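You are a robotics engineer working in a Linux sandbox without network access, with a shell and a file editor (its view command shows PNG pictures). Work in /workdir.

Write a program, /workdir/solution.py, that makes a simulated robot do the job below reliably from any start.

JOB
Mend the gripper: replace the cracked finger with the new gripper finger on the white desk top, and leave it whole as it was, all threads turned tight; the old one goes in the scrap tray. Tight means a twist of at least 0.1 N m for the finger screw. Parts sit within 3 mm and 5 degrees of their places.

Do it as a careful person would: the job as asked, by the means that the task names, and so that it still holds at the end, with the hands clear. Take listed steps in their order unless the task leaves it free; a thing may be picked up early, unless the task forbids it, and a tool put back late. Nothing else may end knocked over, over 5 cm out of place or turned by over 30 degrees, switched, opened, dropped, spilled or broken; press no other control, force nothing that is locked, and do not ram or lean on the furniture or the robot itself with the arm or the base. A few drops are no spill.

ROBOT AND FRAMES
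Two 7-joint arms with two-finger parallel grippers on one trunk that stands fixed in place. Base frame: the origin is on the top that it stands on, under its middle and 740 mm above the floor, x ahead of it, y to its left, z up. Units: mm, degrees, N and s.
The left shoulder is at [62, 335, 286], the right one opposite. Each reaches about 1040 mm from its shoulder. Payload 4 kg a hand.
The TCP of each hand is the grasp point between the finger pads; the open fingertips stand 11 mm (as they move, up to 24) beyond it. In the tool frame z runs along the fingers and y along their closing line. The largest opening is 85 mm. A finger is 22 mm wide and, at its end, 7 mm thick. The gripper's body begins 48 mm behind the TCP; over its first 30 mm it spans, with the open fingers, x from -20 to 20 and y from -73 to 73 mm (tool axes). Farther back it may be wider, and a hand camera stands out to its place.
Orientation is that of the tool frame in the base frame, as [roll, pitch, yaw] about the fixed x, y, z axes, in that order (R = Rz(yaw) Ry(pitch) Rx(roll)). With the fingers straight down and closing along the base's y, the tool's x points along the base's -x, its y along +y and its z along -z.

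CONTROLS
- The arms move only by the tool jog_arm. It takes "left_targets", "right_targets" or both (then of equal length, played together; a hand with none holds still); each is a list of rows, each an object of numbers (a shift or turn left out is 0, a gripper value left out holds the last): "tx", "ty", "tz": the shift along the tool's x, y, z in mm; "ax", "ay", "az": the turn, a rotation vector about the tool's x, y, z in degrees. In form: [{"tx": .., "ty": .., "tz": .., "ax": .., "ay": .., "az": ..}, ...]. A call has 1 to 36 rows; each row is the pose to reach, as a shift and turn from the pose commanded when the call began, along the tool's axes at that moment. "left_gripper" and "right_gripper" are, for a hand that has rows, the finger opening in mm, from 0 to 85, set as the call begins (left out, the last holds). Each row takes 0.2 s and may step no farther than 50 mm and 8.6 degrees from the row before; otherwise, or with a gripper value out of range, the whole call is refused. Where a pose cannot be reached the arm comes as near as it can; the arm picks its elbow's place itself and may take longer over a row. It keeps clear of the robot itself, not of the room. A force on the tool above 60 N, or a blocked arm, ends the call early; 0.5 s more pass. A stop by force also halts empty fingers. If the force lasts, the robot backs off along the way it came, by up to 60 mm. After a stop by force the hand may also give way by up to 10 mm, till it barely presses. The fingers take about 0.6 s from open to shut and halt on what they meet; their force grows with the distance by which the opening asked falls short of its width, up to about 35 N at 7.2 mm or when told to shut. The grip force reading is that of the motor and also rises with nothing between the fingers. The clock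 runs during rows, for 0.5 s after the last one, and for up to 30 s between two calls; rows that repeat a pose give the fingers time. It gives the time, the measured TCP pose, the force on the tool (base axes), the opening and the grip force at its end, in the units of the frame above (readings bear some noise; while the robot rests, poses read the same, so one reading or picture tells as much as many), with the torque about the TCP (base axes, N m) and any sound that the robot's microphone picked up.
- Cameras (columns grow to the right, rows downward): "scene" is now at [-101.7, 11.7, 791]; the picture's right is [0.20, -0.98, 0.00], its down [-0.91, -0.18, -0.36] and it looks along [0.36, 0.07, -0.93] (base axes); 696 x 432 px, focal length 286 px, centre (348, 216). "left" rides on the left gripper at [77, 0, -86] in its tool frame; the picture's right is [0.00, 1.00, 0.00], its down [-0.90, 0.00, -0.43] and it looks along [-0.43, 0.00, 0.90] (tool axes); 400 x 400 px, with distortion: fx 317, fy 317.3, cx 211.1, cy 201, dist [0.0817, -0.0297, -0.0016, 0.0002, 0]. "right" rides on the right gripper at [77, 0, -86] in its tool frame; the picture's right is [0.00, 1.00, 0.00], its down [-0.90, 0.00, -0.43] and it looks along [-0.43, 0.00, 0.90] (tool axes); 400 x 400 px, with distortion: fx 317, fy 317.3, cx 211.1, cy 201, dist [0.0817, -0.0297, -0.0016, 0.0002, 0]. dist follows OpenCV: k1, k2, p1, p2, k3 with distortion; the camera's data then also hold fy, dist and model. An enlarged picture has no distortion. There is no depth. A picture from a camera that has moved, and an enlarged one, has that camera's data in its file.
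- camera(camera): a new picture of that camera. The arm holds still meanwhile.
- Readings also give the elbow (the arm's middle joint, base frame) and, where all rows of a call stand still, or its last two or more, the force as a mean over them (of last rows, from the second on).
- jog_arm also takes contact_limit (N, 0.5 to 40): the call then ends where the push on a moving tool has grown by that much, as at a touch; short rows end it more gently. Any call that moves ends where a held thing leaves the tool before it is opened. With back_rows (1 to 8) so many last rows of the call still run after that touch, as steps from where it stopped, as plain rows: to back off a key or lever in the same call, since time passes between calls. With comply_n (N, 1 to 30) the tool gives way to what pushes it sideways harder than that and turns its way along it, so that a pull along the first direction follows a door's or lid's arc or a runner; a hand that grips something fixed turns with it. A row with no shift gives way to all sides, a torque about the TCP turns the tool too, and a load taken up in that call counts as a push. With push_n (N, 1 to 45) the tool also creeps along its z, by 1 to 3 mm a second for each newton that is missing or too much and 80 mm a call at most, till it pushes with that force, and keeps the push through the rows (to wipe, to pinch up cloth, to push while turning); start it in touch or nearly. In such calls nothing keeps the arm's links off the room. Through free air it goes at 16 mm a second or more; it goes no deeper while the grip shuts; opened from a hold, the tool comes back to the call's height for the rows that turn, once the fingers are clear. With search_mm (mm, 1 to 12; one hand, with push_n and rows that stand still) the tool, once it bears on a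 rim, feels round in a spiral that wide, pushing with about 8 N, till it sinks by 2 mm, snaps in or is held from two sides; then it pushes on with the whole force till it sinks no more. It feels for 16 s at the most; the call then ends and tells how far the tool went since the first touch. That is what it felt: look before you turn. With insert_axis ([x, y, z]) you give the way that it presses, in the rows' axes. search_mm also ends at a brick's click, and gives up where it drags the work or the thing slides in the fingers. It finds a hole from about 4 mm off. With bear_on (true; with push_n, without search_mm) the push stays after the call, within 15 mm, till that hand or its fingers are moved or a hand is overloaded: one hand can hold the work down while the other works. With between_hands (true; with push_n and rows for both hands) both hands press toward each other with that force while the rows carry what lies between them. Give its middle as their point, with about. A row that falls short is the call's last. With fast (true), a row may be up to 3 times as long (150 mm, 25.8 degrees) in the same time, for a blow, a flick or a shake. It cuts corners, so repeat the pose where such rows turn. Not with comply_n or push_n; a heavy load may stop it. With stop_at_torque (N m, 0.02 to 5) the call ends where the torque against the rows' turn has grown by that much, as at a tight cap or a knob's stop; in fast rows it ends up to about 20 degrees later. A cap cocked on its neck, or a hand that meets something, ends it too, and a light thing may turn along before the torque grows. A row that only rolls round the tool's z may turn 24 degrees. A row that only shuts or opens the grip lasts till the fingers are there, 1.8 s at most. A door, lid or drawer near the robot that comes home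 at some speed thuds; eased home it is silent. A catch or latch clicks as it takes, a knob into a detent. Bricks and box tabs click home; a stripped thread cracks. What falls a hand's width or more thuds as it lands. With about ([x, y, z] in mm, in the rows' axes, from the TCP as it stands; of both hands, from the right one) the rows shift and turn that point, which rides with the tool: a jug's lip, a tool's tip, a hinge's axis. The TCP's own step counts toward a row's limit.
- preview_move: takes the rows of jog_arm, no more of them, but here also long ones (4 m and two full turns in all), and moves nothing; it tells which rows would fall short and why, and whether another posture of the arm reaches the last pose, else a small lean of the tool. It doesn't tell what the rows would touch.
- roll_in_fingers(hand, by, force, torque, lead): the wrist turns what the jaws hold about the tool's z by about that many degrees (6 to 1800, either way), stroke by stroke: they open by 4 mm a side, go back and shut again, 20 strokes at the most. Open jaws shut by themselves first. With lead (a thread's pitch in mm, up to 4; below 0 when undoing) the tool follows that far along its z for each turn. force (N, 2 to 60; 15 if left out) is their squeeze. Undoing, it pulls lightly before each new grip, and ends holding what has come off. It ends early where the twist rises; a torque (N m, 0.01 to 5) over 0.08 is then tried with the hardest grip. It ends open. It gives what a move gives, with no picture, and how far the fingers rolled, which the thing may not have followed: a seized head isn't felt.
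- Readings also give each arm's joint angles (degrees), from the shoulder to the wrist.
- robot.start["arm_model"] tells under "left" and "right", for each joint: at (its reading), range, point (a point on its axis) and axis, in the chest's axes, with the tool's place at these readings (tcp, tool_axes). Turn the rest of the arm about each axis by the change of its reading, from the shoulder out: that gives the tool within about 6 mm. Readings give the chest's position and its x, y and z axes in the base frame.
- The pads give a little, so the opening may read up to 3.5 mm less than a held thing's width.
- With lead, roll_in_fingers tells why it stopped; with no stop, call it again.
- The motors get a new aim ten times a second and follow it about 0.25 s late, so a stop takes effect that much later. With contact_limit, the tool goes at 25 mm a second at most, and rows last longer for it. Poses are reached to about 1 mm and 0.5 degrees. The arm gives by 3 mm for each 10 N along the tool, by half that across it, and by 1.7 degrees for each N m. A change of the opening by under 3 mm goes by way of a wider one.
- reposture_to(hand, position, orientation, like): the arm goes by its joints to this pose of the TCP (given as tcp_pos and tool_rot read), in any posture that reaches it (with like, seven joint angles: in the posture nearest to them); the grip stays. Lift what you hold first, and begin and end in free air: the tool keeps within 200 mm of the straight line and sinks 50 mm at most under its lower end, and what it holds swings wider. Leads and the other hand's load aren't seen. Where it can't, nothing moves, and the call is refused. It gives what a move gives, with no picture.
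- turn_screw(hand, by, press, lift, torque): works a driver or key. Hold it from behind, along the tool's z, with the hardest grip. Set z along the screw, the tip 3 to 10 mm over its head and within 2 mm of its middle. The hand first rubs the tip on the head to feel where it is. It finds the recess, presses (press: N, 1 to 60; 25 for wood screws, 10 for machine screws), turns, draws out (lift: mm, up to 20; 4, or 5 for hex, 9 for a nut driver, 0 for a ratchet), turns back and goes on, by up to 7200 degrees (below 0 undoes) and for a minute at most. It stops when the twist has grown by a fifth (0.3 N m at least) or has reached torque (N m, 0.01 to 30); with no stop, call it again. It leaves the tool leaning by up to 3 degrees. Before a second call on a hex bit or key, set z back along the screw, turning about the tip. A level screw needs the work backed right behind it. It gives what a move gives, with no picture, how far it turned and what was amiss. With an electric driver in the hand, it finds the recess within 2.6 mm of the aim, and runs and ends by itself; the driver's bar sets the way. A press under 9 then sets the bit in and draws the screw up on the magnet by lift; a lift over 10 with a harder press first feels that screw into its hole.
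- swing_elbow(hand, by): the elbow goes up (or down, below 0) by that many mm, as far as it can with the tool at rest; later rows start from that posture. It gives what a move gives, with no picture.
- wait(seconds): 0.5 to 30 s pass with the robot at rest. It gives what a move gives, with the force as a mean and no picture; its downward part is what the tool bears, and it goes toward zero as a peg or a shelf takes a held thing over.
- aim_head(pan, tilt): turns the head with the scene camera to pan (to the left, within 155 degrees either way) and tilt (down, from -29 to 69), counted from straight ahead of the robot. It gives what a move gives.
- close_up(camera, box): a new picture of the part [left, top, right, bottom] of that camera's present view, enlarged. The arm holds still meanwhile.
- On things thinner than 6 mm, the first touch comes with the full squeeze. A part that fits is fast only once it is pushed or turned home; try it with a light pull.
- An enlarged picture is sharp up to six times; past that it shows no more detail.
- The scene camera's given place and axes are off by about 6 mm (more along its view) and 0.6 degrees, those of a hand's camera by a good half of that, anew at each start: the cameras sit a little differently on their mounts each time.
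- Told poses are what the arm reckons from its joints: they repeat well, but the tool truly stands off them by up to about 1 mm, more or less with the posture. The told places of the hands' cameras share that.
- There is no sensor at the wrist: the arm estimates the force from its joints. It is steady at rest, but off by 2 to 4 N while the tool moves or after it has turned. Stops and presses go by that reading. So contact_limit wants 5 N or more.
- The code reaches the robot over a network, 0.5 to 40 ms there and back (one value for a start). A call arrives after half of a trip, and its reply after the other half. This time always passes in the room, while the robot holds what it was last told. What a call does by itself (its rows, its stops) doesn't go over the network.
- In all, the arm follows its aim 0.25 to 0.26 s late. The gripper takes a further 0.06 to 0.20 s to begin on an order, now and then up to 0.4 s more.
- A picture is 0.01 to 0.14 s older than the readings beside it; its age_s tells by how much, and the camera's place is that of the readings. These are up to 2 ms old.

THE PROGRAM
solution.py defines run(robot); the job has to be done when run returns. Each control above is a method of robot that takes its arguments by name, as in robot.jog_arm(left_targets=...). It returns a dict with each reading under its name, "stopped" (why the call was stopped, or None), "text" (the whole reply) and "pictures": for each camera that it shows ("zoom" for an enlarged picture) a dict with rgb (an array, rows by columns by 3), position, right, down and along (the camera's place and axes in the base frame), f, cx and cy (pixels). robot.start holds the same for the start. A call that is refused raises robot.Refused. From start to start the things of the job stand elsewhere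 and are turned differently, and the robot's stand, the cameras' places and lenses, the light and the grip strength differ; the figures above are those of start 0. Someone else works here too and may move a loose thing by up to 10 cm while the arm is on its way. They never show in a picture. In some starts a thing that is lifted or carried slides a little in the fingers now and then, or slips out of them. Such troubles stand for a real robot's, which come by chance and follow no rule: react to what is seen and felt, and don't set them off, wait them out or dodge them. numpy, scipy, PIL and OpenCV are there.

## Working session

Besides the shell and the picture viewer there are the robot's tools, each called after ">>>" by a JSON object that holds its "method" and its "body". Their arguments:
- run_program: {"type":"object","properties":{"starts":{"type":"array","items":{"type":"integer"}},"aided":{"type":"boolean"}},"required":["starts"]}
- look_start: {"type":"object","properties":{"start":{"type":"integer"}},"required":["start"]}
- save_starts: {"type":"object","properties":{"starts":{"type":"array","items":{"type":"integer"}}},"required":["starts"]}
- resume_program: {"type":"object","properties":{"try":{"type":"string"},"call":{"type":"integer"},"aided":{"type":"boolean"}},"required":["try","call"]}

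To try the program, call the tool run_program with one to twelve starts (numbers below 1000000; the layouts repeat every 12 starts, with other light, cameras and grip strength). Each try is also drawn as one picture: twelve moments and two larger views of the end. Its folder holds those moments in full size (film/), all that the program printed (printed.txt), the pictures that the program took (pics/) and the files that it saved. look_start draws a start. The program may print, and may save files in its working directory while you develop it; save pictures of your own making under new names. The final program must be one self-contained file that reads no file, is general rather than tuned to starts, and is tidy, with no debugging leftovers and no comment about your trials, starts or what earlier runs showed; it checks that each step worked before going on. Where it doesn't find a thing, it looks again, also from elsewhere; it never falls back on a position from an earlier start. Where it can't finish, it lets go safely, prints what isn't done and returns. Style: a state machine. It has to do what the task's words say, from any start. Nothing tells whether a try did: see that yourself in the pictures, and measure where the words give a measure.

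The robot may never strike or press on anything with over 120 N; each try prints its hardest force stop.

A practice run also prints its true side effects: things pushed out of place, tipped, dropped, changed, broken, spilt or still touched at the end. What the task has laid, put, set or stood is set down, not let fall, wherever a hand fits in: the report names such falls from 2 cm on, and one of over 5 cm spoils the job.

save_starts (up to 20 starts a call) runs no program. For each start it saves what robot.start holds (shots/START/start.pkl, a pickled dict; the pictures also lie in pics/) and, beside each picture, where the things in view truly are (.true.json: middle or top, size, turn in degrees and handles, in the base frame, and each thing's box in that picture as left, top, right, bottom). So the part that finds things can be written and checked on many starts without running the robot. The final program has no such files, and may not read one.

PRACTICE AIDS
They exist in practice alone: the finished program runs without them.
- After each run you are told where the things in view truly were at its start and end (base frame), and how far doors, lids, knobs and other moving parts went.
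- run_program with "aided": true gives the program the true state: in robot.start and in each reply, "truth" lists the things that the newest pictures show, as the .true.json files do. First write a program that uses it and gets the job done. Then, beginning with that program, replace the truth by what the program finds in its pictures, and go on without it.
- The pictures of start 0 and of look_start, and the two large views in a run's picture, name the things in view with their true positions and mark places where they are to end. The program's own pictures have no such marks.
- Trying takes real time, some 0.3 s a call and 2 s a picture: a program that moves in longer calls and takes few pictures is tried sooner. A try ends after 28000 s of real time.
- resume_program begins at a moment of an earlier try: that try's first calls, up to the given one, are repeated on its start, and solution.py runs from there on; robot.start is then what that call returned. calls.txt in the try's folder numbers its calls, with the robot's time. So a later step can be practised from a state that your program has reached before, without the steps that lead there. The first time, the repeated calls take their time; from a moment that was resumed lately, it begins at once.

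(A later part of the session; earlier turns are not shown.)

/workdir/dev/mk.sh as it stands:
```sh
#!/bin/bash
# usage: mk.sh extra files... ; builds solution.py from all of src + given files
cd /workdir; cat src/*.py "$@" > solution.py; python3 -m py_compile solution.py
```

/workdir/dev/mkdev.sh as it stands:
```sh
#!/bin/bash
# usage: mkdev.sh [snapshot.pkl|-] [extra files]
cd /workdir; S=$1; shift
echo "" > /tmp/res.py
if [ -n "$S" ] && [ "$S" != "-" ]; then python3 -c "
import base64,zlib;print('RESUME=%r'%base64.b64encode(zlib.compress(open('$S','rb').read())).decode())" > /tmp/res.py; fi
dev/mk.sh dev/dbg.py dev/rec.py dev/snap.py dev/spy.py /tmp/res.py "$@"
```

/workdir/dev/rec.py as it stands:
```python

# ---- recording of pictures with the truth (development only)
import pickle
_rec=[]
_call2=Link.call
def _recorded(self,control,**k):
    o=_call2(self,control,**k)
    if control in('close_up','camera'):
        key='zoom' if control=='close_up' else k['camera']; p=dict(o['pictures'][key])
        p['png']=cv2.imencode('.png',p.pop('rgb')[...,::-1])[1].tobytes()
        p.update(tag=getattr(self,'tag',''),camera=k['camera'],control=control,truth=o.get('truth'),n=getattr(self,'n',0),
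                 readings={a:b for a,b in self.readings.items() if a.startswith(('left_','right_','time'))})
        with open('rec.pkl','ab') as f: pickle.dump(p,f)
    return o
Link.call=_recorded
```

```bash
cd /workdir && cat src/f_driver.py
```

```text
# ---------------------------------------------------------------- the screwdriver
# One hand picks it up by the neck and passes it to the other, which holds it from behind.

TIP_AT_PALM = (0.0, 0.0, 156.0)     # the tip in the tool frame when the rear end touches the palm
COLLAR_AT, COLLAR_RIM = 49.0, 12.0  # the green collar's front edge: its place along the tool, and its radius
BLACK_END = 0.8                     # seen from the hand, the tip seems to end so much too early
STROKE = 49.0                       # half of a stroke: a quarter turn and the bit's play
PRESS = 2.6                         # the bit is aimed so far below where it rests
SEATED, LOOSE = 0.8, 5.3            # the tip's height over the foot in a seated and in a loose screw
NUDGES = np.vstack([(0, 0), rings((1.6, 3), 60)[:, :2]])     # where the bit is tried in turn, about its aim
TWIST = 0.35                        # N m at which tightening stops


class Screwdriver:
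    """Fetching, using and putting back the screwdriver."""

    def __init__(self, bench):
        self.bench = bench
        self.home = None            # where it was first picked up and has to lie in the end
        self.tip = np.array(TIP_AT_PALM)
        self.collar = 0.0           # how far the collar stands off the tool's axis, along the pads
        self.width = None           # the jaws' opening when the tip was last measured
        self.roll = 0               # by how much the next grip from behind is turned, to get off a ridge
        self.upsets = 0             # how often the work has had to stop with the present grip
        self.sight = None           # the camera's line to the black tip, in the tool frame
        self.azimuth = None         # the middle of the strokes
        self.place = None           # where the axis of the screw being turned meets the foot
        self.entry = np.zeros(2)    # how far from there the recess takes the tip as a stroke begins
        self.entries = []           # the same for each stroke since the screw was last looked at
        self.heights = [SEATED, SEATED]     # of the tip over the foot, in each screw

    @property
    def hand(self):
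        return self.bench.holder("screwdriver")

    @property
    def from_behind(self):
        return self.hand.grasp.pose[0, 2] > 0.9

    @property
    def astray(self):
        """Whether it has yet to be put back."""
        if self.home is None or self.hand or "screwdriver" in self.bench.lost:
            return self.home is not None
        middle = shift(x=DRIVER_LENGTH / 2)
        offset, spin = difference(self.home @ middle, self.bench.places["screwdriver"] @ middle)
        return norm(offset) > 30 or norm(spin) > 18

    @property
    def bit(self):
        """The frame at the tip, z along the shaft, in the tool frame."""
        collar = (self.collar, self.tip[1] * COLLAR_AT / self.tip[2], COLLAR_AT)
        return frame(self.tip) @ turn(*np.degrees(np.cross((0, 0, 1), unit(self.tip - collar))))

    @property
    def well_held(self):
        """Whether the handle lies about straight and central between the pads."""
        at_pads = apply(self.bit, (0, 0, -self.tip[2]))
        return norm(self.tip[:2]) < 11 and abs(at_pads[0]) < 6.5 and self.hand.opening < HANDLE_WIDTH + 1

    @property
    def rear_grasp(self):
        return Grasp(shift(x=DRIVER_LENGTH) @ turn(y=90) @ inverse(self.bit), HANDLE_WIDTH)

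    def upright(self, point, azimuth):
        """The tool pose that holds the screwdriver plumb with its tip at the point."""
        return downward(point, azimuth) @ inverse(self.bit)

    # from the desk to the working hand and back

    def work_options(self, hand):
        seat = self.bench.seats[hand]
        outward, load = heading(seat[:3, 0]), load_of("screwdriver", self.rear_grasp)
        for aside in range(-140, 141, 20):
            azimuth = outward + aside
            poses = [self.upright(apply(seat, (9, 0, 90)), outward + np.clip(aside, -100, 100))]
            poses += [self.upright(apply(seat, hole + (0, 0, rise)), azimuth + swing)
                      for hole, rise in zip(HOLES, (30, 0)) for swing in (-STROKE, STROKE)]
            yield option(hand, poses, abs(aside) / 200, azimuth, opening=HANDLE_WIDTH, load=load, near=["seat"])

    def way_home(self, hand, grasp):
        return dearer(way_down(hand, self.home, grasp, ["screwdriver"]), grasp.penalty)

    def ways_home(self, hand):
        return [self.way_home(hand, grasp) for grasp in NECK_GRASPS]

    def meeting(self, picker, grasp, askew=0):
        """Where the two hands can both hold it, as low and as near to the middle of the work as may be.

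        The pads that hold it from behind lie under and over it, so that its weight cannot swing it between them."""
        worker, room, behind = picker.other, self.bench.room, self.rear_grasp
        spots = [((max(look_up(room.remote, (x, y)) + 40, 0) / 45) ** 2 + abs(y) / 150 + z / 70, (x, y, z))
                 for x in range(200, 500, 50) for y in (-80, 0, 80) for z in (260, 320, 380, 440)]
        toward = heading(picker.arm.shoulder - worker.arm.shoulder)
        load, best = load_of("screwdriver", grasp), (np.inf,)
        for remoteness, spot in sorted(spots):
            if remoteness + 1.5 > best[0]:
                break
            for aside, dip, roll in itertools.product((-30, 0, 30), (25, 40, 55), (-25, 0, 25)):
                pose = level(spot, toward + aside) @ turn(y=dip) @ turn(x=roll) @ shift(x=-60)
                at = pose @ grasp.pose
                neck = option(picker, [at @ shift(z=-70), at], remoteness, opening=grasp.opening, load=load)
                for quarter in range(4 if neck.cost < best[0] else 0):
                    at = pose @ turn(x=90 * quarter + askew) @ behind.pose
                    rear = option(worker, [at @ shift(z=-90), at], 10 * abs(at[2, 0]),
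                                  opening=behind.opening, load=NOTHING)
                    if neck.cost + rear.cost < best[0]:
                        others = picker.body(neck.joints, grasp.opening, NOTHING)
                        if worker.clearance(rear.joints, worker.tool_balls(behind.opening, NOTHING), others).min() > 3:
                            best = (neck.cost + rear.cost, neck, rear)
        if not np.isfinite(best[0]):
            raise Trouble("the hands cannot meet to pass the screwdriver")
        return best[1:]

    def pick_up(self, sequel):
        """Lifts it by the neck, shunning cramped postures; sequel gives the cost of what follows a hand's grasp."""
        def onward(pose):
            return [pick._replace(cost=warily(pick.cost) + sequel(pick.hand, pick.detail))
                    for pick in self.bench.picks("screwdriver", pose, NECK_GRASPS)]

        self.bench.fetch("screwdriver", onward, self.lift)

    def lift(self, hand):
        """Held by its shaft it would swing, so it is then pulled forth along the desk instead, if there is room."""
        place, self.roll = self.bench.places["screwdriver"], 0
        if self.home is None:
            self.home = place
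        for reach in (160, 120, 80, 40) if hand.grasp.width == SHAFT_WIDTH else ():
            poses = [frame(unit(place[:3, 0] * (1, 1, 0)) * by + (0, 0, 4)) @ hand.aim for by in range(reach, 0, -20)]
            if np.isfinite(hand.plan(poses, load=hand.load[-1:])[0]):
                hand.move(poses[0], step=15)
                hand.release()
                self.bench.mislay("screwdriver", hand.pose[:3, 3])
                hand.move(hand.aim @ shift(z=-60))
                return
        hand.lift()

    def pass_on(self):
        """From the hand at its neck to the other one, which takes it from behind."""
        picker, worker = self.hand, self.hand.other
        self.tip, self.collar, self.upsets = np.array(TIP_AT_PALM), 0.0, 0
        neck, rear = self.meeting(picker, picker.grasp, self.roll)
        picker.go(neck.poses[1], neck.joints[1:])
        worker.release(self.rear_grasp.opening)
        worker.travel(rear.poses[0], rear.joints[0])
        worker.move(rear.poses[1] @ shift(z=-60))
        if worker.press(rear.poses[1] @ shift(z=-10), 9) > 4:
            worker.move(rear.poses[0])
            self.bench.put_aside(picker)
            raise Trouble("the screwdriver's handle did not enter the jaws")
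        worker.touch(rear.poses[1] @ shift(z=12), 6, 1.5)
        worker.take("screwdriver", self.rear_grasp)
        picker.release()
        picker.move(neck.poses[0])

    def pass_back(self):
        worker, picker = self.hand, self.hand.other
        grasp = cheapest(self.ways_home(picker), "the screwdriver's place").detail
        self.roll = 45 if worker.opening > HANDLE_WIDTH else 0
        neck, rear = self.meeting(picker, grasp)
        worker.go(rear.poses[1], rear.joints[1:])
        picker.release(grasp.opening)
        picker.travel(neck.poses[0], neck.joints[0])
        picker.move(neck.poses[1] @ shift(z=-40))
        if picker.press(neck.poses[1], 9) > 5 or not picker.shut_on("screwdriver", grasp):
            picker.move(neck.poses[0])
            self.bench.put_aside(worker)
            raise Trouble("the screwdriver's neck did not enter the jaws")
        worker.release()
        worker.move(rear.poses[0])

    def lay_down(self):
        hand = self.hand
        self.bench.put(hand, self.home, ["screwdriver"])
        if not self.bench.look(hand, "screwdriver"):
            self.bench.mislay("screwdriver")

    # at the screws

    def set_length(self, length):
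        origin, ray = self.sight
        black = origin + ray * (length - BLACK_END - origin[2]) / ray[2]
        self.tip = black + BLACK_END * unit(black)

    def sight_tip(self, hover):
        """Looks at the tip over bare desk until two views agree; returns the camera's line to it, or None."""
        hand, views, last = self.hand, [], None
        offsets = sorted(itertools.product(range(-180, 181, 45), repeat=2), key=norm)
        for spot in (shift(*offset) @ hover.poses[0] for offset in offsets):
            tip, camera = apply(spot, [self.tip, self.bench.eyes[hand].mount[:3, 3]])
            behind = np.linspace(tip, tip + (tip - camera) * tip[2] / (camera - tip)[2], 20)
            cluttered = gap_to_boxes(behind, self.bench.room.boxes()).min() < 12
            if cluttered or hand.plan([hand.aim, spot])[0] > hover.cost + 4:
                continue
            hand.move(spot)
            views.append(self.bench.view(hand, apply(hand.pose, self.tip), 28))
            pixel = find_bit(views, views[-1].pixel_size(tip))
            if pixel is not None and last is not None and norm(pixel - last) < 2:
                return apply(inverse(hand.pose), views[-1].pose[:3, 3]), views[-1].ray(pixel) @ hand.pose[:3, :3]
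            if len(views) == 6:
                break
            last = pixel
        return None

    def sight_collar(self):
        """How far the collar stands off the tool's axis toward the camera, or None."""
        hand = self.hand
        view = self.bench.view(hand, apply(hand.pose, (COLLAR_RIM, 0, COLLAR_AT)), 30)
        greens = view.mask("green")
        rows = np.nonzero(greens.sum(1) * view.pixel_size(apply(hand.pose, (0, 0, COLLAR_AT))) > 4)[0]
        if len(rows) == 0:
            return None
        origin = apply(inverse(hand.pose), view.pose[:3, 3])
        ray = view.ray((np.nonzero(greens[rows[0]])[0].mean(), rows[0])) @ hand.pose[:3, :3]
        return origin[0] + ray[0] * (COLLAR_AT - origin[2]) / ray[2] - COLLAR_RIM

    def measure(self):
        """Finds the tip in the hand, by sight and by a touch on the finger's foot; tells whether the grip will do."""
        hand = self.hand
        best = cheapest(self.work_options(hand), "the screws")
        self.azimuth, self.entry = best.detail, np.zeros(2)
        hand.go(best.poses[0], best.joints)
        self.sight, collar, self.width = self.sight_tip(best), self.sight_collar(), hand.opening
        self.collar = self.collar if collar is None else collar
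        if self.sight is None or collar is None:
            return False
        self.set_length(self.tip[2])
        if not self.well_held or self.upsets >= 3:
            return False
        foot = apply(self.bench.seats[hand], (9, 7, FOOT))
        hand.move(self.upright(foot + (0, 0, 82), self.azimuth))
        hand.move(self.upright(foot + (0, 0, 14), self.azimuth))
        touched = hand.feel(self.upright(foot - (0, 0, 12), self.azimuth))
        length = self.tip[2] + apply(hand.pose, self.tip)[2] - foot[2]
        self.draw_out()
        if not touched or abs(length - TIP_AT_PALM[2]) > 14:
            raise Trouble("the screwdriver's tip did not meet the foot")
        self.set_length(length)
        return True

    def ready(self):
        """Measures the tip unless the grip has stayed as it was since the last time; tells whether the grip will do."""
        return self.width is not None and abs(self.hand.opening - self.width) < 0.7 or self.measure()

    def aim_at(self, index):
        """Finds a screw's place by looking at it with the tip right above it."""
        hand = self.hand
        seat = self.bench.seats[hand]
        outward = heading(seat[:3, 0])
        rim = np.array([0, 0, HEAD_RIM + self.heights[index] - SEATED])
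        head = HOLES[index] + rim
        hand.move(raised(hand.aim, max(seat[2, 3] + 40 - apply(hand.aim, self.tip)[2], 0)))
        azimuth = outward + np.clip(wrap(self.azimuth - outward), -100, 100)
        hand.move(self.upright(apply(seat, head + (0, 0, 32)), azimuth))
        places, clearness = find_circles(self.bench.view(hand, apply(seat, head), 20), seat, [head], HEAD_WIDTH, 3)
        if clearness[0] < 0.25:
            raise Trouble("a screw's head is not where it should be")
        self.place, self.entries = places[0] - rim, []

    def over_screw(self, rise, swing):
        return self.upright(self.place + (0, 0, rise), self.azimuth + swing)

    def tip_offset(self, pose):
        return apply(pose, self.tip) - self.place

    def straighten_arm(self):
        """Brings the elbow back where the strokes have let it wander toward something."""
        hand, pose = self.hand, raised(self.hand.aim, 30)
        postures = hand.plan([pose], near=["seat"])[1]
        now, planned = (hand.elbow_room(joints) for joints in (hand.joints, postures[0]))
        if now < min(60, planned - 15):
            hand.move(pose)
            hand.reposture(pose, postures[0])

    def set_in(self, height, swing):
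        """Lifts the bit, turns it back to this angle and sets it into the recess, feeling round if it misses."""
        hand = self.hand
        now = wrap(heading(hand.aim[:3, 0]) - self.azimuth)
        poses = hand.line(self.over_screw(height + 5, now), 12)
        poses += [shift(*self.entry) @ self.over_screw(height + 5.5, angle)
                  for angle in np.linspace(now, swing, int(abs(now - swing) / 8.3) + 2)]
        for nudge in NUDGES:
            stopped = hand.play(poses)
            aside = shift(*self.entry + nudge - 0.8 * (self.tip_offset(hand.pose) - self.tip_offset(hand.aim))[:2])
            if stopped or hand.play([aside @ self.over_screw(height + rise, swing) for rise in (1, -PRESS)]):
                raise Trouble("the screwdriver met something on its way into the screw")
            reached = self.tip_offset(hand.pose)
            if reached[2] < height - 1.5:
                break
            if reached[2] < height + 2.1:
                self.entry = self.entry + 0.7 * (reached[:2] - self.entry)
                self.entries.append(self.entry)
                if norm(self.entry) > 3.5 or norm(self.entry - self.entries[:3][-1]) > 2.2:
                    raise Trouble("the screwdriver has shifted in the jaws")
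                return
            poses = [raised(hand.aim, PRESS + 5.5), poses[-1]]
        raise Trouble("the screwdriver does not find the recess")

    def stroke(self, index, way, twist):
        """A quarter turn of a screw (way 1 undoes, -1 tightens); tells whether the turn was stopped."""
        hand, height = self.hand, self.heights[index]
        self.straighten_arm()
        self.set_in(height, -way * STROKE)
        turning = [self.over_screw(height - PRESS, way * angle) for angle in np.linspace(-STROKE, STROKE, 13)[1:]]
        stopped = hand.play(turning, stop_at_torque=twist)
        reached = self.tip_offset(hand.pose)[2]
        if abs(reached - height) > 1.8:
            raise Trouble("the screwdriver has left the recess")
        self.heights[index] = np.clip(reached, SEATED - 0.6, LOOSE + 0.6)
        return stopped is not None

    def draw_out(self):
        self.hand.move(raised(self.hand.pose, 30))

    def undo(self, index):
        """Turns a screw out until it rises no more; where a nearly free one binds, it is not forced."""
        self.aim_at(index)
        history = []
        while len(history) < 6 or np.mean(history[-3:]) - np.mean(history[-6:-3]) > 0.25 or history[-1] < LOOSE - 1:
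            if len(history) > 10 and history[-1] - history[-10] < 0.5:
                raise Trouble("the screw does not come up")
            self.stroke(index, 1, TWIST if self.heights[index] > LOOSE - 2 else 4 * TWIST)
            history.append(self.heights[index])
        self.draw_out()

    def run_in(self, index, until):
        """Turns a screw in until the tip is down to that height, or until it is tight; tells whether it is."""
        self.aim_at(index)
        history, stops = [], 0
        while stops < 2 and self.heights[index] > until:
            if len(history) > 10 and history[-10] - history[-1] < 0.5:
                raise Trouble("the screw does not go in")
            stops += self.stroke(index, -1, TWIST) and self.heights[index] < SEATED + 0.8
            history.append(self.heights[index])
        self.draw_out()
        return stops == 2
```

```bash
cd /workdir && cat src/g_job.py
```

```text
# ---------------------------------------------------------------- the job

TRIES = 8                   # a state is given up when it has come round so often without any progress
CLEAR = 0.2                 # the least clearness at which a hole or a screw's head counts as seen
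BOTH = frozenset({0, 1})    # the outer and the inner screw
SCREWING = ("undo_screws", "tighten_screws", "check_screws")
DELIVERIES = {"old finger": "scrap_old_finger", "new finger": "fit_new_finger", "screw": "set_screw"}
PROBES = ((0, 0), (0.9, 0), (-0.9, 0), (0, 0.8), (0, -0.8), (1.8, 0), (-1.8, 0), (2.7, 0), (-2.7, 0))   # about a hole


def foot_views(hand, finger):
    """Poses from which a hand sees both holes of a standing finger."""
    return [option(hand, [above], hand.busy + distance(hand.pose, above) / 100 + lean / 12, load=NOTHING)
            for azimuth in (-100, -50, 0, 50, 100) for lean in (0, 12)
            for above in [finger @ turn(y=lean) @ downward((9, 0, 112), azimuth)]]


class Job:
    """The state machine. Each state does one step, checks it and returns the name of the next state."""

    def __init__(self, robot):
        self.bench = Bench(robot)
        self.driver = Screwdriver(self.bench)
        self.state = "decide"
        self.visits = Counter()
        self.rounds = 1                 # how often it may yet begin anew with empty hands
        self.stages = set()             # how far the work has been at any time
        self.done = {"count_screws"}    # the states whose work is done
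        self.undone, self.left = set(), set(BOTH)                       # screws of the old finger
        self.filled, self.tight, self.checked = set(), set(), set()     # screws of the new one

    def run(self):
        while self.state != "done":
            self.visits[self.state] += 1
            try:
                self.state = getattr(self, self.state)()
            except HandNeeded:
                self.state = "pass_driver_back"
            except (Trouble, ArithmeticError, LookupError, ValueError) as trouble:
                self.state = self.react(trouble)
        left = [work for _, done, work in self.steps() if not done]
        left += ["put the screwdriver back"] if self.driver.astray else []
        print(f"Not done: {'; '.join(left)}." if left else "The gripper is mended.")

    def steps(self):
        """(state, whether its work is done, that work) in their order."""
        bench, done = self.bench, self.done
        scrapped = bench.support("old finger") == "tray" and (not self.left or bench.places["old finger"][2, 2] > 0.99)
        screw_source = "take_screw" if self.left else "take_loose_screw"
        return [("rise", "rise" in done, "raise the hands"),
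                ("survey", "survey" in done, "find the things"),
                ("calibrate", "calibrate" in done, "measure the gripper"),
                ("undo_screws", self.undone == BOTH, "undo the screws"),
                ("take_old_finger", scrapped, "put the cracked finger in the scrap tray"),
                ("take_new_finger", bench.support("new finger") == "seat", "fit the new finger"),
                ("align_new_finger", "align_new_finger" in done, "align the new finger"),
                ("count_screws", "count_screws" in done, "see which screws are in"),
                (screw_source, self.filled == BOTH, "put both screws in the new finger"),
                ("tighten_screws", self.tight == BOTH, "tighten both screws"),
                ("check_screws", self.checked == BOTH, "check that both screws are tight"),
                ("inspect", "inspect" in done, "check the work")]

    def next_step(self):
        bench, driver = self.bench, self.driver
        if any(hand.held and hand.stopover is not None for hand in bench.hands):
            return "stop_over"
        for thing, state in DELIVERIES.items():
            if bench.holder(thing):
                return state
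        if bench.lost - {"screw"}:
            return "find_lost"
        state = next((state for state, done, _ in self.steps() if not done), "leave")
        needs_driver = state in SCREWING
        if driver.hand and not driver.from_behind:
            return "pass_driver" if needs_driver else "lay_driver"
        if needs_driver:
            return state if driver.hand else "pick_driver"
        if driver.astray and (state in ("inspect", "leave") or self.visits[state] >= TRIES / 2):
            return "pass_driver_back" if driver.hand else "retrieve_driver"
        return state

    def decide(self):
        """Chooses the next step by what the hands hold and by what is done."""
        stage = (*(done for _, done, _ in self.steps()), len(self.filled), *np.round(self.driver.heights))
        if stage not in self.stages and not self.visits["give_up"]:
            self.stages.add(stage)
            self.visits.clear()
        state = "give_up" if self.visits["give_up"] else self.next_step()
        state = state if self.visits[state] < TRIES else "give_up"
        return state if self.visits[state] < TRIES else "done"

    def finished(self):
        self.done.add(self.state)
        return "decide"

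    # when something has gone wrong

    def react(self, trouble):
        print(f"{self.state}: {trouble}")
        self.driver.upsets += self.state in SCREWING
        if isinstance(trouble, Slip):
            self.bench.mislay(trouble.thing, trouble.where)
            if trouble.thing == "screw":
                self.left = set(BOTH)
        if isinstance(trouble, Missing):
            self.visits[self.state] += TRIES // 3
        return "decide" if self.state == "recover" else "recover"

    def recover(self):
        for hand in sorted(self.bench.hands, key=lambda hand: hand.busy):
            hand.back_off()
        return "decide"

    def find_lost(self):
        self.bench.search(min(self.bench.lost - {"screw"}))
        return "decide"

    def stop_over(self):
        hand = next(hand for hand in self.bench.hands if hand.held and hand.stopover is not None)
        try:
            self.bench.put(hand, hand.stopover, [hand.held])
        except Blocked:
            self.bench.put_aside(hand)
        return "decide"

    def give_up(self):
        """Puts down what the hands hold, the screwdriver in its place if it can. Once, it then begins anew."""
        for hand in sorted(self.bench.hands, key=lambda hand: hand.held == "screwdriver"):
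            if hand.held == "screwdriver" and hand.stopover is None and self.visits["give_up"] < TRIES / 2:
                return "pass_driver_back" if self.driver.from_behind else "lay_driver"
            if hand.held:
                self.bench.put_aside(hand)
        if self.rounds == 0:
            return self.leave()
        self.rounds -= 1
        self.visits.clear()
        return "decide"

    # getting to know the bench

    def rise(self):
        hands = self.bench.hands
        for hand in hands:
            rise = np.clip(hand.home[2, 3] - hand.aim[2, 3], 0, 150)
            with contextlib.suppress(FellShort):
                hand.move(shift(*0.6 * rise * unit((hand.arm.shoulder - hand.aim[:3, 3])[:2]), rise) @ hand.aim)
        for hand in sorted(hands, key=lambda hand: -abs(hand.pose[1, 3])):
            hand.travel(hand.home, hand.plan([hand.home])[1][0])
        return self.finished()

    def survey(self):
        bench = self.bench
        bench.link.call("aim_head", pan=0, tilt=69)
        panorama = bench.panorama()
        for eye in bench.eyes.values():
            eye.wide()
        for thing in ("seat", "tray", "new finger", "screwdriver"):
            if thing not in bench.places:
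                bench.search(thing, panorama)
        bench.room.claim(bench.room.things)
        return self.finished()

    def calibrate(self):
        bench = self.bench
        hands = sorted(bench.hands, key=lambda hand: norm(bench.places["screwdriver"][:3, 3] - hand.arm.shoulder))
        for fewest, hand in itertools.product((4, 3), hands):
            if hand not in bench.seats and (not bench.seats or self.visits["calibrate"] < TRIES / 2):
                bench.calibrate(hand, fewest)
        if not bench.seats:
            raise Trouble("no hand reaches the cracked finger")
        return self.finished()

    # the screwdriver

    def efforts(self):
        """For each hand, the cost of working the screwdriver with it while the other one does the rest."""
        bench, driver = self.bench, self.driver
        chores = [] if self.undone == BOTH else [
            list(self.new_finger_ways(bench.places["new finger"])),
            [way for _, place in self.tray_places(bench.places["tray"]) for way in self.screw_ways(place, 1)]]
        efforts = dict.fromkeys(bench.hands, np.inf)
        for hand in bench.seats:
            missed = any(least(way for way in ways if way.hand is not hand) > least(ways) + BUSY for ways in chores)
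            way_back = 0.0 if driver.home is None else warily(least(driver.ways_home(hand.other)))
            efforts[hand] = least(driver.work_options(hand)) + BUSY * missed + way_back
        return efforts

    def pick_driver(self):
        efforts = self.efforts()
        self.driver.pick_up(lambda hand, _: efforts[hand.other])
        return "decide"

    def retrieve_driver(self):
        """Picks up a fallen screwdriver that is needed no more."""
        driver = self.driver
        passed = {hand: 3 * BUSY + least(driver.ways_home(hand)) for hand in self.bench.hands}
        driver.pick_up(lambda hand, grasp: min(driver.way_home(hand, grasp).cost, passed[hand]))
        return "decide"

    def pass_driver(self):
        self.driver.pass_on()
        return "decide"

    def pass_driver_back(self):
        self.driver.pass_back()
        return "lay_driver"

    def regrip_driver(self):
        self.driver.pass_back()
        return "pass_driver"

    def lay_driver(self):
        driver = self.driver
        if not np.isfinite(driver.way_home(driver.hand, driver.hand.grasp).cost):
            driver.pass_on()
            driver.pass_back()
        driver.lay_down()
        return "decide"

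    def undo_screws(self):
        self.driver.width = None
        for index in sorted(BOTH - self.undone):
            if not self.driver.ready():
                return "regrip_driver"
            self.driver.undo(index)
            self.undone.add(index)
        return "decide"

    def tighten_screws(self):
        self.driver.width = None
        for index, until in ((1, LOOSE - 2), (0, -np.inf), (1, -np.inf)):
            if index not in self.tight and self.driver.heights[index] > until:
                if not self.driver.ready():
                    return "regrip_driver"
                if self.driver.run_in(index, until):
                    self.tight.add(index)
        return "decide"

    def check_screws(self):
        """Tries both screws once more, with the tip measured anew."""
        self.driver.width = None
        for index in sorted(BOTH - self.checked):
            if not self.driver.ready():
                return "regrip_driver"
            self.driver.run_in(index, -np.inf)
            self.checked.add(index)
        return "decide"

    # the fingers

    def way_to_seat(self, hand, thing, grasp):
        """How a hand puts the new finger on its seat, or a screw in the next hole, the inner one first.

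        A screw that is held askew may go in somewhat tilted."""
        place = self.bench.seats[hand]
        if thing == "screw":
            place = place @ SCREW_PLACES[max(BOTH - self.filled, default=1)]
        tilts = (0, 7, 15, 22) if thing == "screw" and grasp.pose[2, 2] > -0.95 else (0,)
        return min((dearer(way_down(hand, place @ turn(y=-tilt), grasp, ["seat"]), (tilt / 9) ** 2) for tilt in tilts),
                   key=lambda way: way.cost)

    def transfers(self, thing, pose, grasps, near=None):
        """The ways to take up a part that also serve to put it in its place on the gripper."""
        for pick in self.bench.picks(thing, pose, grasps, near):
            if pick.hand in self.bench.seats:
                there = self.way_to_seat(pick.hand, thing, pick.detail)
                yield dearer(pick, there.cost + np.nan_to_num(np.abs(there.joints[0] - pick.joints[-1]).max()) / 70)

    def new_finger_ways(self, pose):
        return self.transfers("new finger", pose, UPRIGHT_GRASPS)

    def screw_ways(self, finger, index):
        return self.transfers("screw", finger @ SCREW_PLACES[index], STANDING_PINCHES, ["old finger"])

    def tray_places(self, tray):
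        """(cost of fetching its screws, pose) of the ways for the old finger to stand in the tray."""
        places = [level((*tray[:2, 3], TRAY_FLOOR), yaw) for yaw in range(0, 360, 30)]
        return [(least(self.screw_ways(place, 1)), place) for place in places]

    def view_foot(self, hand, finger):
        best = cheapest(foot_views(hand, finger), "a place to look at the finger from")
        hand.go(best.poses[0], best.joints)
        return self.bench.view(hand, apply(finger, HOLES.mean(0) + (0, 0, 4)), 30)

    def sight_screws(self, hand, finger):
        """The places of the loose screws in a standing finger, by their holes."""
        view = self.view_foot(hand, finger)
        heads, clearness = find_circles(view, finger, HOLES + (0, 0, STANDING + HEAD_RIM), HEAD_WIDTH, 6)
        return {index: heads[index] - (0, 0, HEAD_RIM) for index in BOTH
                if clearness[index] > CLEAR and shows_steel(view, heads[index])}

    def take_old_finger(self):
        bench = self.bench
        places, mounted = self.tray_places(bench.places["tray"]), bench.support("old finger") == "seat"

        @functools.lru_cache(None)
        def sequel(hand, grasp):
            return min(cost + way_down(hand, place, grasp, ["old finger"]).cost for cost, place in places)

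        def onward(pose):
            picks = bench.picks("old finger", pose, UPRIGHT_GRASPS, ["seat"] if mounted else None)
            return [dearer(pick, sequel(pick.hand, pick.detail)) for pick in picks
                    if pick.hand in bench.seats or not mounted]

        bench.fetch("old finger", onward, self.lift_off_seat if mounted else Hand.lift)
        return "decide"

    def lift_off_seat(self, hand):
        """Begins with a few light pulls, since a loose screw may still catch in its thread."""
        at = hand.aim
        if all(hand.press(raised(at, 14), 12) > 4 for _ in range(3)):
            hand.touch(at, 6)
            hand.release()
            self.undone.clear()
            raise Trouble("a screw still holds the cracked finger")
        hand.lift()

    def scrap_old_finger(self):
        bench, hand = self.bench, self.bench.holder("old finger")

        def options(tray):
            for (cost, place), aside in itertools.product(self.tray_places(tray), (-115, 115)):
                at = place @ hand.grasp.pose
                poses = [at @ shift(35, aside, -240), raised(at, 140), at, at @ shift(z=-LOOK_BACK)]
                yield option(hand, poses, cost + distance(hand.pose, poses[0]) / 200, place,
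                             load=NOTHING, near=["old finger"])

        best = bench.approach("tray", options)
        place = level((*bench.places["tray"][:2, 3], TRAY_FLOOR), heading(best.detail[:3, 0]))
        for height in (140, 80):
            hand.move(raised(place @ hand.grasp.pose, height))
        bench.put(hand, place, ["old finger"])
        return "decide"

    def take_new_finger(self):
        self.bench.fetch("new finger", self.new_finger_ways)
        return "decide"

    def fit_new_finger(self):
        hand = self.bench.holder("new finger")
        self.bench.put(hand, self.bench.seats[hand], ["seat"])
        return "decide"

    def align_new_finger(self):
        """Shifts the new finger until its holes lie over the threads."""
        bench = self.bench
        looks = {hand: least(foot_views(hand, seat)) for hand, seat in bench.seats.items()}
        best = with_free_hand([dearer(self.way_to_seat(hand, "new finger", grasp), grasp.penalty + looks[hand])
                               for hand in bench.seats for grasp in UPRIGHT_GRASPS], "the new finger")
        hand, grasp, seat, finger = best.hand, best.detail, bench.seats[best.hand], bench.places["new finger"]
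        for tolerance in (0.6, 0.6, 0.7, 0.7, 0.8, 0.8):
            holes, clearness = find_circles(self.view_foot(hand, finger), finger, HOLES, HOLE_WIDTH, 13)
            if clearness.min() < CLEAR:
                bench.mislay("new finger")
                raise Trouble("the new finger's holes are not to be seen")
            if norm(holes - apply(seat, HOLES)).max() < tolerance:
                return self.finished()
            finger = level(holes.mean(0), heading(holes[0] - holes[1])) @ frame(-HOLES.mean(0))
            hand.travel(raised(finger @ grasp.pose, 40), best.joints[0])
            hand.move(finger @ grasp.pose @ shift(z=-28), grasp.opening)
            hand.move(finger @ grasp.pose, step=14)
            hand.take("new finger", grasp)
            seated, finger = seat @ inverse(finger) @ hand.pose, seat
            hand.move(raised(seated, 2))
            hand.press(raised(seated, -1.5), 10)
            hand.release()
            bench.note("new finger", seat)
            hand.move(raised(hand.aim, 40))
        raise Trouble("the new finger does not come to lie over the threads")

    # the screws

    def take_screw(self):
        """Pinches a screw out of the old finger, if one is still there."""
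        bench, index = self.bench, max(self.left)
        best = bench.approach("old finger", lambda pose: self.screw_ways(pose, index))
        hand, grasp, finger = best.hand, best.detail, bench.places["old finger"]
        screws = self.sight_screws(hand, finger)
        self.left = set(screws)
        if index in screws:
            at = level(screws[index], heading(finger[:3, 0])) @ grasp.pose
            hand.travel(raised(at, 80), best.joints[2])
            hand.move(raised(at, 16))
            hand.move(at, step=6)
            hand.take("screw", grasp)
            hand.grasp = Grasp(grasp.pose @ shift(x=difference(at, hand.pose)[0][0]), grasp.width)
            self.left.remove(index)
            hand.lift()
        return "decide"

    def take_loose_screw(self):
        """Picks up a screw that has fallen; if there is none, the old finger gets another look."""
        bench = self.bench
        try:
            if "screw" not in bench.places or "screw" in bench.lost:
                bench.search("screw")
            bench.fetch("screw", lambda pose: self.transfers("screw", pose, CORNER_PINCHES))
        except Missing:
            bench.mislay("screw")
            self.left = set(BOTH)
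            self.done.discard("count_screws")
            raise
        return "decide"

    def set_screw(self):
        hand = self.bench.holder("screw")
        there = cheapest([self.way_to_seat(hand, "screw", hand.grasp)], "the new finger")
        self.done.discard("count_screws")
        hand.go(there.poses[0], there.joints)
        at = there.poses[1]
        above = frame((at @ inverse(hand.grasp.pose))[:3, 2] * (SHANK, SHANK, 0)) @ at      # with its tip over the hole
        hand.move(raised(above, 14), step=25)
        for along, across in PROBES:
            aim = at @ shift(along, across)
            hand.move(raised(above @ shift(along, across), FOOT + 2.5))
            if hand.press(raised(between(above, at, 0.2) @ shift(along, across), FOOT - 3), 9) < 1.4:
                break
        else:
            raise Trouble("the screw does not find its hole")
        hand.press(raised(aim, -2), 9)
        hand.move(hand.pose)
        hand.release()
        self.bench.mislay("screw")
        hand.move(raised(aim, 90))
        return "decide"

    def count_screws(self):
        seats = self.bench.seats
        hand = with_free_hand([view for hand in seats for view in foot_views(hand, seats[hand])], "the new finger").hand
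        self.filled = set(self.sight_screws(hand, seats[hand]))
        self.driver.heights = [LOOSE, LOOSE]
        return self.finished()

    # the end

    def inspect(self):
        self.bench.search("old finger")
        return self.finished()

    def leave(self):
        self.bench.park_both()
        return "done"


def run(robot):
    Job(robot).run()
```

```bash
cd /workdir && cat src/e_bench.py
```

```text
# ---------------------------------------------------------------- the bench: finding, fetching and putting things

SURE = 0.85                 # the least score at which a thing counts as found
LOOK_BACK = 130.0           # a hand looks at a part from so far before its grasp
DESK_CORNERS = [(x, y, 0) for x in (-90, 700) for y in (-520, 520)]
Option = namedtuple("Option", "cost hand poses joints detail stopover", defaults=[None])


def option(hand, poses, penalty=0.0, detail=None, **circumstances):
    cost, joints = hand.plan(poses, **circumstances)
    return Option(cost + penalty, hand, poses, joints, detail)


def dearer(way, by):
    return way._replace(cost=way.cost + by)


def warily(cost):
    """The cost of a way with what marks it as cramped counted threefold."""
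    return cost + 2 * max(cost - 6, 0)


def least(options):
    return min((each.cost for each in options), default=np.inf)


def cheapest(options, purpose):
    best = min(options, key=lambda each: each.cost, default=None)
    if best is None or not np.isfinite(best.cost):
        raise Blocked(f"no arm can reach {purpose}")
    return best


def with_free_hand(options, purpose):
    best = cheapest(options, purpose)
    if best.hand.held:
        raise HandNeeded
    return best


def way_down(hand, place, grasp, near):
    """How a hand puts a part in a place: down from above, then back along its fingers."""
    at = place @ grasp.pose
    poses = [raised(at, 80), at, at @ shift(z=-LOOK_BACK)]
    return option(hand, poses, 0.0, grasp, opening=grasp.opening, load=NOTHING, near=near)


def is_propped(thing, pose):
    """Whether it is the screwdriver and leans on something."""
    return thing == "screwdriver" and apply(pose, [(CAP, 0, -5), (NECK, 0, 0)])[:, 2].max() > 21


def has_stayed(thing, before, now):
    """Whether a plan for the earlier pose still serves; how the tray is turned does not matter."""
    return norm((before - now)[:3, 3]) < 25 if thing == "tray" else distance(before, now) < 30


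def ground_under(finger):
    """The height of what a finger with this pose rests on."""
    return round(apply(finger, np.vstack(FINGER))[:, 2].min())


class Bench:
    """The two hands, the cameras and what is known of the things on the desk."""

    def __init__(self, robot):
        self.link, self.room = Link(robot), Room()
        self.hands = left, right = [Hand(name, self.link, self.room) for name in ("left", "right")]
        left.other, right.other = right, left
        self.head = Eye("scene", self.link)
        self.eyes = {hand: Eye(hand.name, self.link, hand.pose) for hand in self.hands}
        self.places = {}            # thing -> its pose when last seen
        self.lost = set()           # things that are there no more
        self.measured = set()       # things placed by several views; one look that misses them is let pass
        self.misses = []            # points where a closer look did not bear out what was seen
        self.bare = self.room.bare  # the newest map of the bare desk
        self.seats = {}             # calibrated hand -> the cracked finger's seat as that hand reckons it

    def note(self, thing, pose):
        self.places[thing] = pose
        self.lost.discard(thing)
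        self.measured.discard(thing)
        if "finger" not in thing or self.support(thing) != "seat":
            self.room.things[thing] = [(pose @ frame(middle), half) for middle, half in BOXES[thing]]
            self.room.claim([thing], 15)
        if thing == "seat":
            self.room.middle = apply(pose, BOXES["seat"][0][0])

    def mislay(self, thing, where=None):
        self.lost.add(thing)
        self.room.things.pop(thing, None)
        if where is not None:
            self.places[thing] = frame(where)

    def holder(self, thing):
        return next((hand for hand in self.hands if hand.held == thing), None)

    def support(self, finger):
        """What a finger rests on, as far as is known."""
        if finger not in self.places or finger in self.lost or self.holder(finger):
            return None
        return {TRAY_FLOOR: "tray", POCKET_FLOOR: "seat"}.get(ground_under(self.places[finger]), "desk")

    def park_both(self):
        for hand in sorted(self.hands, key=lambda hand: -hand.pose[2, 3]):
            hand.park(hand.other.body())

    # looking

    def view(self, hand, point, half):
        return self.eyes[hand].close(hand.pose, point, half)

    def panorama(self):
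        view = self.head.panorama(DESK_CORNERS)
        self.head.mount, self.bare = view.told, find_bare(view)
        self.room.bare = np.maximum(self.room.bare, self.bare)
        return view

    def overlook(self, point, earlier=()):
        """Looks down on the point from high up, well away from the earlier views; returns the hand and its view."""
        def sameness(hand, pose):
            camera = apply(pose, self.eyes[hand].mount[:3, 3])
            return sum(max(0.0, 6 - norm(camera - view.pose[:3, 3]) / 25) for view in earlier)

        options = [option(hand, [pose], hand.busy + 3 * (hand not in self.seats) + sameness(hand, pose)
                          + distance(hand.pose, pose) / 300 + norm(aside) / 150)
                   for hand in self.hands for azimuth in range(0, 360, 45)
                   for aside in ((0, 0, 0), (0, -100, 0), (0, 100, 0), (120, 0, 0), (240, 0, 0))
                   for pose in [level((*point[:2], 480 if hand.held else 360), azimuth) @ downward(aside, 0)]]
        best = cheapest(options, "a place to look from")
        best.hand.go(best.poses[0], best.joints)
        view = self.eyes[best.hand].wide()
        self.room.bare = np.maximum(self.room.bare, find_bare(view))
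        return best.hand, view

    def candidates(self, thing, view):
        """(score, pose) of what looks like the thing, best first."""
        room = self.room
        if "finger" in thing:
            found = find_loose_fingers(view, "tan" if thing == "old finger" else "orange", self.places["seat"])
        elif thing == "screw":
            found = [(score + 0.04 * (look_up(room.bare, pose[:3, 3]) > 12), pose) for score, pose in find_screws(view)
                     if gap_to_boxes(pose[:3, 3], room.boxes(but=["screw", "tray"])) > 7]
        else:
            found = {"seat": find_mounts, "tray": find_trays, "screwdriver": find_drivers}[thing](view)
        found = [(score - 0.07 * any(norm(pose[:3, 3] - miss) < 30 for miss in self.misses), pose)
                 for score, pose in found if not self.seats or thing == "screwdriver" or room.knows(pose[:3, 3])]
        last = self.places[thing][:3, 3] if thing in self.places else np.full(3, 1e4)
        return sorted(found, key=lambda each: -each[0] - 0.03 * (norm(each[1][:3, 3] - last) < 30))

    def spot(self, thing, view, hand=None):
        """Notes the thing's pose if the view shows it clearly; given the hand that looks, enlarges what is doubtful."""
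        found = self.candidates(thing, view)
        if thing == "screwdriver" and thing in self.lost:
            return bool(found) and self.size_up(apply(found[0][1], (NECK, 0, 0)))
        if found and found[0][0] > SURE:
            self.note(thing, found[0][1])
            return True
        return hand is not None and thing in PARTS and any(
            self.spot(thing, self.close_view(hand, thing, pose)) for score, pose in found[:4] if score > 0.5)

    def close_view(self, hand, thing, pose):
        return self.view(hand, middle_of(thing, pose), 14 + np.ptp(PARTS[thing].balls[:, :3], axis=0).max())

    def look(self, hand, thing):
        return self.spot(thing, self.eyes[hand].wide(), hand)

    def size_up(self, point):
        """Looks at a fallen screwdriver from three sides, since it may lean on something."""
        views = []
        for _ in range(3):
            views.append(self.overlook(point, views)[1])
            greens = [middle for _, middle in views[-1].blobs(views[-1].mask("green"), 60, 60, 4000, whole=False)]
            point = np.mean(greens, axis=0) if greens else point
        score, pose = fit_driver(views)
        if score < 0.7:
            return False
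        lying = level(apply(pose, (NECK, 0, 0)) * (1, 1, 0), heading(pose[:3, 0])) @ PARTS["screwdriver"].rests[0]
        self.note("screwdriver", pose if is_propped("screwdriver", pose) else lying)
        self.measured.add("screwdriver")
        return True

    def search(self, thing, panorama=None):
        """Looks for the thing with the head's camera, then with the hands' from ever farther afield."""
        if panorama is None:
            self.park_both()
            panorama = self.panorama()
        if self.spot(thing, panorama) or any(self.look(hand, thing) for hand in self.hands):
            return
        middle = self.places.get(thing, self.places.get("seat", shift(250)))[:2, 3]
        grid = sorted(itertools.product((100, 320, 540), (-440, -220, 0, 220, 440)), key=lambda at: norm(at - middle))
        doubtful = [pose[:2, 3] for score, pose in self.candidates(thing, panorama)[:2] if score > 0.5]
        for point in doubtful[:1] + [middle] + doubtful[1:] + grid:
            try:
                hand, view = self.overlook(point)
            except Blocked:
                continue
            if self.spot(thing, view, hand):
                return
        raise Missing(f"the {thing} is nowhere to be seen")

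    def seat_views(self, hand):
        """Places all round the seat from which the hand can look at it, low and high ones in turn."""
        for azimuth, heights in zip((-100, -50, 0, 50, 100), itertools.cycle([(100, 130, 176), (176, 140, 200)])):
            options = [option(hand, [self.places["seat"] @ downward((9, 0, height), azimuth + aside)],
                              rank + abs(aside) / 15, opening=85)
                       for rank, height in enumerate(heights) for aside in (0, -15, 15, -24, 24)]
            best = min(options, key=lambda each: each.cost)
            if best.cost < 5:
                yield best

    def calibrate(self, hand, fewest):
        """Finds the errors of the hand's camera by looking at the cracked finger's screws from so many sides."""
        seat, heads, stops = self.places["seat"], HOLES + (0, 0, HEAD_RIM), list(self.seat_views(hand))
        if len(stops) < fewest:
            return
        if norm(stops[0].joints - hand.joints) > norm(stops[-1].joints - hand.joints):
            stops.reverse()
        first = raised(stops[0].poses[0], 40)
        hand.go(first, np.vstack([hand.plan([first] + stops[0].poses)[1]] + [stop.joints for stop in stops]))
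        found = find_fingers(self.view(hand, apply(seat, (0, 0, 20)), 75), "tan", POCKET_FLOOR, FINGER_RESTS[:1])
        score, seen = max(found, key=lambda each: each[0], default=(0, None))
        if score < 0.8 or distance(seen, seat) > 40:
            self.search("seat")
            raise Trouble("the cracked finger is not where it seemed to be")
        over = seen @ inverse(seat)
        sightings = []
        for stop in stops:
            try:
                hand.travel(over @ stop.poses[0], stop.joints[0])
            except Blocked:
                continue
            view = self.view(hand, apply(seen, heads.mean(0)), 30)
            places, clearness = find_circles(view, seen, heads, HEAD_WIDTH, 14)
            if clearness.min() > 0.3:
                sightings.append((view, view.pixels(places)))
        if len(sightings) < 3:
            raise Trouble("the cracked finger's screws cannot be made out")
        seen = adjust(sightings, seen)[1]
        sightings = [(view, view.pixels(find_circles(view, seen, heads, HEAD_WIDTH, 2)[0])) for view, _ in sightings]
        correction, seen, misfit = adjust(sightings, seen)
        if misfit > 0.7:
            raise Trouble(f"the views of the {hand.name} camera do not agree")
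        if not self.seats:          # the head's camera errs alike for all that it has seen
            error = frame((seen - seat)[:3, 3])
            self.head.correction = inverse(self.head.mount) @ error @ self.head.mount
            for thing in self.places:
                self.note(thing, error @ self.places[thing])
        self.eyes[hand].correction, self.seats[hand] = correction, seen
        for thing in ("seat", "old finger"):
            self.note(thing, seen)
        self.measured.add("old finger")

    # fetching and putting

    def picks(self, thing, pose, grasps, near=None):
        """The ways to take up a part that has this pose; each begins with a pose to look from."""
        for hand, grasp in itertools.product(self.hands, grasps):
            if grasp.fits(pose):
                way = way_down(hand, pose, grasp, near or [thing])
                if np.isfinite(way.cost):
                    yield Option(way.cost + grasp.penalty + hand.busy, hand, way.poses[::-1], way.joints[::-1], grasp)

    def free_spots(self, point):
        """Some free points of the desk, near the work and near this point."""
        bare = GROUND[::4, ::4][self.bare[::4, ::4] > 45]
        spots = []
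        for spot in bare[np.argsort(norm(bare - point) + 2 * np.maximum(look_up(self.room.remote, bare), 0))]:
            if all(norm(spot - other) > 65 for other in spots) and gap_to_boxes(spot, self.room.boxes()) > 42:
                spots.append(spot)
            if len(spots) == 12:
                break
        return spots

    def has_room(self, thing, place):
        balls = moved_balls(place, PARTS[thing].balls)
        gaps = np.minimum(look_up(self.bare, balls), gap_to_boxes(balls[:, :3], self.room.boxes(but=[thing])) - 10)
        return (gaps - balls[:, 3]).min() > 5

    def stopovers(self, thing, pose, onward):
        """The ways to put a part elsewhere on the desk, so that onward has a way from there, or soon will."""
        part = PARTS[thing]
        picks = sorted(self.picks(thing, pose, part.grasps), key=lambda pick: pick.cost)[:50]
        wanted, lying = part.rests[0], max(part.rests, key=lambda rest: rest[2, :3] @ pose[2, :3])
        righting = [grasp for grasp in part.grasps if grasp.fits(wanted)]
        prospects = [(wanted, lambda place: least(onward(place)))]
        if lying is not wanted:
            prospects += [(part.tipped, lambda place: 40),
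                          (lying, lambda place: 20 + least(self.picks(thing, place, righting)))]
        spots = self.free_spots(middle_of(thing, pose))
        for spot, yaw, (rest, prospect) in itertools.product(spots, range(0, 360, 45), prospects):
            place = level(spot, yaw) @ rest
            ways = [dearer(pick, way_down(pick.hand, place, pick.detail, [thing]).cost)
                    for pick in picks if pick.detail.fits(place)] if self.has_room(thing, place) else []
            if np.isfinite(least(ways)):
                best = cheapest(ways, "the desk")._replace(stopover=place)
                yield dearer(best, prospect(place) + distance(pose, place) / 150)

    def approach(self, thing, options_for):
        """Brings a hand over the thing, looking again until it lies where the plan has it.

        options_for gives the ways to deal with the thing at a pose; each begins with a pose to look from."""
        for attempt in range(6):
            planned = self.places[thing]
            options = list(options_for(planned))
            if attempt == 0 and not np.isfinite(least(options)) and not is_propped(thing, planned):
                hand, view = self.overlook(planned[:3, 3])
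                self.spot(thing, view, hand)
                continue
            best = (cheapest if thing == "tray" else with_free_hand)(options, f"the {thing}")
            best.hand.go(best.poses[0], best.joints)
            if not best.hand.held:
                best.hand.release(best.detail.opening)
            if is_propped(thing, planned):
                return best
            if self.look(best.hand, thing):
                if has_stayed(thing, planned, self.places[thing]):
                    return best
            elif thing in self.measured:
                self.measured.remove(thing)
                return best
            else:
                best.hand.shunned.append(best.poses[0])
                self.misses.append(planned[:3, 3])
                self.search(thing)
        raise Trouble(f"the {thing} does not stay where it was seen")

    def fetch(self, thing, onward, lift=Hand.lift):
        """Grips and lifts a part: for its goal if onward has a way there, else for a stopover."""
        def options(pose):
            direct = [] if is_propped(thing, pose) else list(onward(pose))
            return direct if np.isfinite(least(direct)) else self.stopovers(thing, pose, onward)

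        best = self.approach(thing, options)
        hand, grasp, seen = best.hand, best.detail, self.places[thing]
        hand.shunned.append(best.poses[0])      # until it has worked
        hand.move(seen @ grasp.pose @ shift(z=-70))
        if is_propped(thing, seen):
            self.mislay(thing)
        elif self.spot(thing, self.close_view(hand, thing, seen)) and distance(seen, self.places[thing]) > 15:
            raise Trouble(f"the {thing} is not quite where it seemed to be")
        at = self.places[thing] @ grasp.pose
        hand.move(at @ shift(z=-32))
        if hand.feel(at @ shift(z=10 * is_propped(thing, seen)), 4.0) and difference(hand.pose, at)[0][2] > 8:
            raise Trouble(f"something is in the way of the {thing}")
        hand.take(thing, grasp, best.stopover)
        self.lost.discard(thing)
        self.room.things.pop(thing, None)
        lift(hand)
        hand.shunned.pop()

    def put(self, hand, place, near):
        """Sets the held part down in a place, and draws the hand back to look from."""
        thing, best = hand.held, cheapest([way_down(hand, place, hand.grasp, near)], f"a place for the {hand.held}")
        if distance(hand.aim, best.poses[0]) > 5:
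            hand.go(best.poses[0], best.joints)
        hand.set_down(best.poses[1])
        self.note(thing, place)
        hand.move(best.poses[2])

    def put_aside(self, hand):
        """Lowers whatever the hand holds onto a free spot, as flat as it can, and lets it go."""
        options = []
        for spot, azimuth, lean in itertools.product(self.free_spots(hand.pose[:3, 3]), range(0, 360, 60), (0, 30, 60)):
            pose = turn(z=azimuth) @ turn(y=lean) @ turn(x=180)
            load = moved_balls(pose, hand.load)
            at = frame(spot - (*load[:, :2].mean(0), (load[:, 2] - load[:, 3]).min())) @ pose
            options.append(option(hand, [raised(at, 80), at], moved_balls(at, hand.load)[:, 2].mean() / 10))
        thing, best = hand.held, cheapest(options, "a free spot")
        hand.go(best.poses[0], best.joints)
        hand.set_down(raised(best.poses[1], -5))
        self.mislay(thing, hand.pose[:3, 3])
        hand.move(best.poses[0], step=25)
```

```bash
cd /workdir && rm -rf dev/src_061 && cp -r src dev/src_061 && dev/mkdev.sh - && tail -5 solution.py && grep -c RESUME solution.py && cat dev/verdict.py
```

```text
def _react2(self,t):
    if not isinstance(t,Trouble): print('EXC',''.join(traceback.format_exception(t))[-150:]); log(''.join(traceback.format_exception(t)))
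    return _react(self,t)
Job.react=_react2

3
# per run: troubles, last strokes of the check pass
import sys,glob,re
for r in sorted(glob.glob('/workdir/runs/'+sys.argv[1]+'*')):
    try: L=open(r+'/log.txt').read().split('\n')
    except FileNotFoundError: L=open(r+'/printed.txt').read().split('\n')
    tr=[l for l in L if re.match(r'[a-z_]+: |Not done|The gripper|EXC|Traceback',l)]
    st=[l for l in L if l.startswith('STROKE')][-4:]
    print(r.split('/')[-1],'|',' ; '.join(t[:70] for t in tr),'|',[(re.search(r'h ([\d.]+)',s)[1],re.search(r'stop (\w)',s)[1],re.search(r'swing (-?\d+)',s)[1],s.split('torque')[1].split(']')[0].split()[-1]) for s in st])
```

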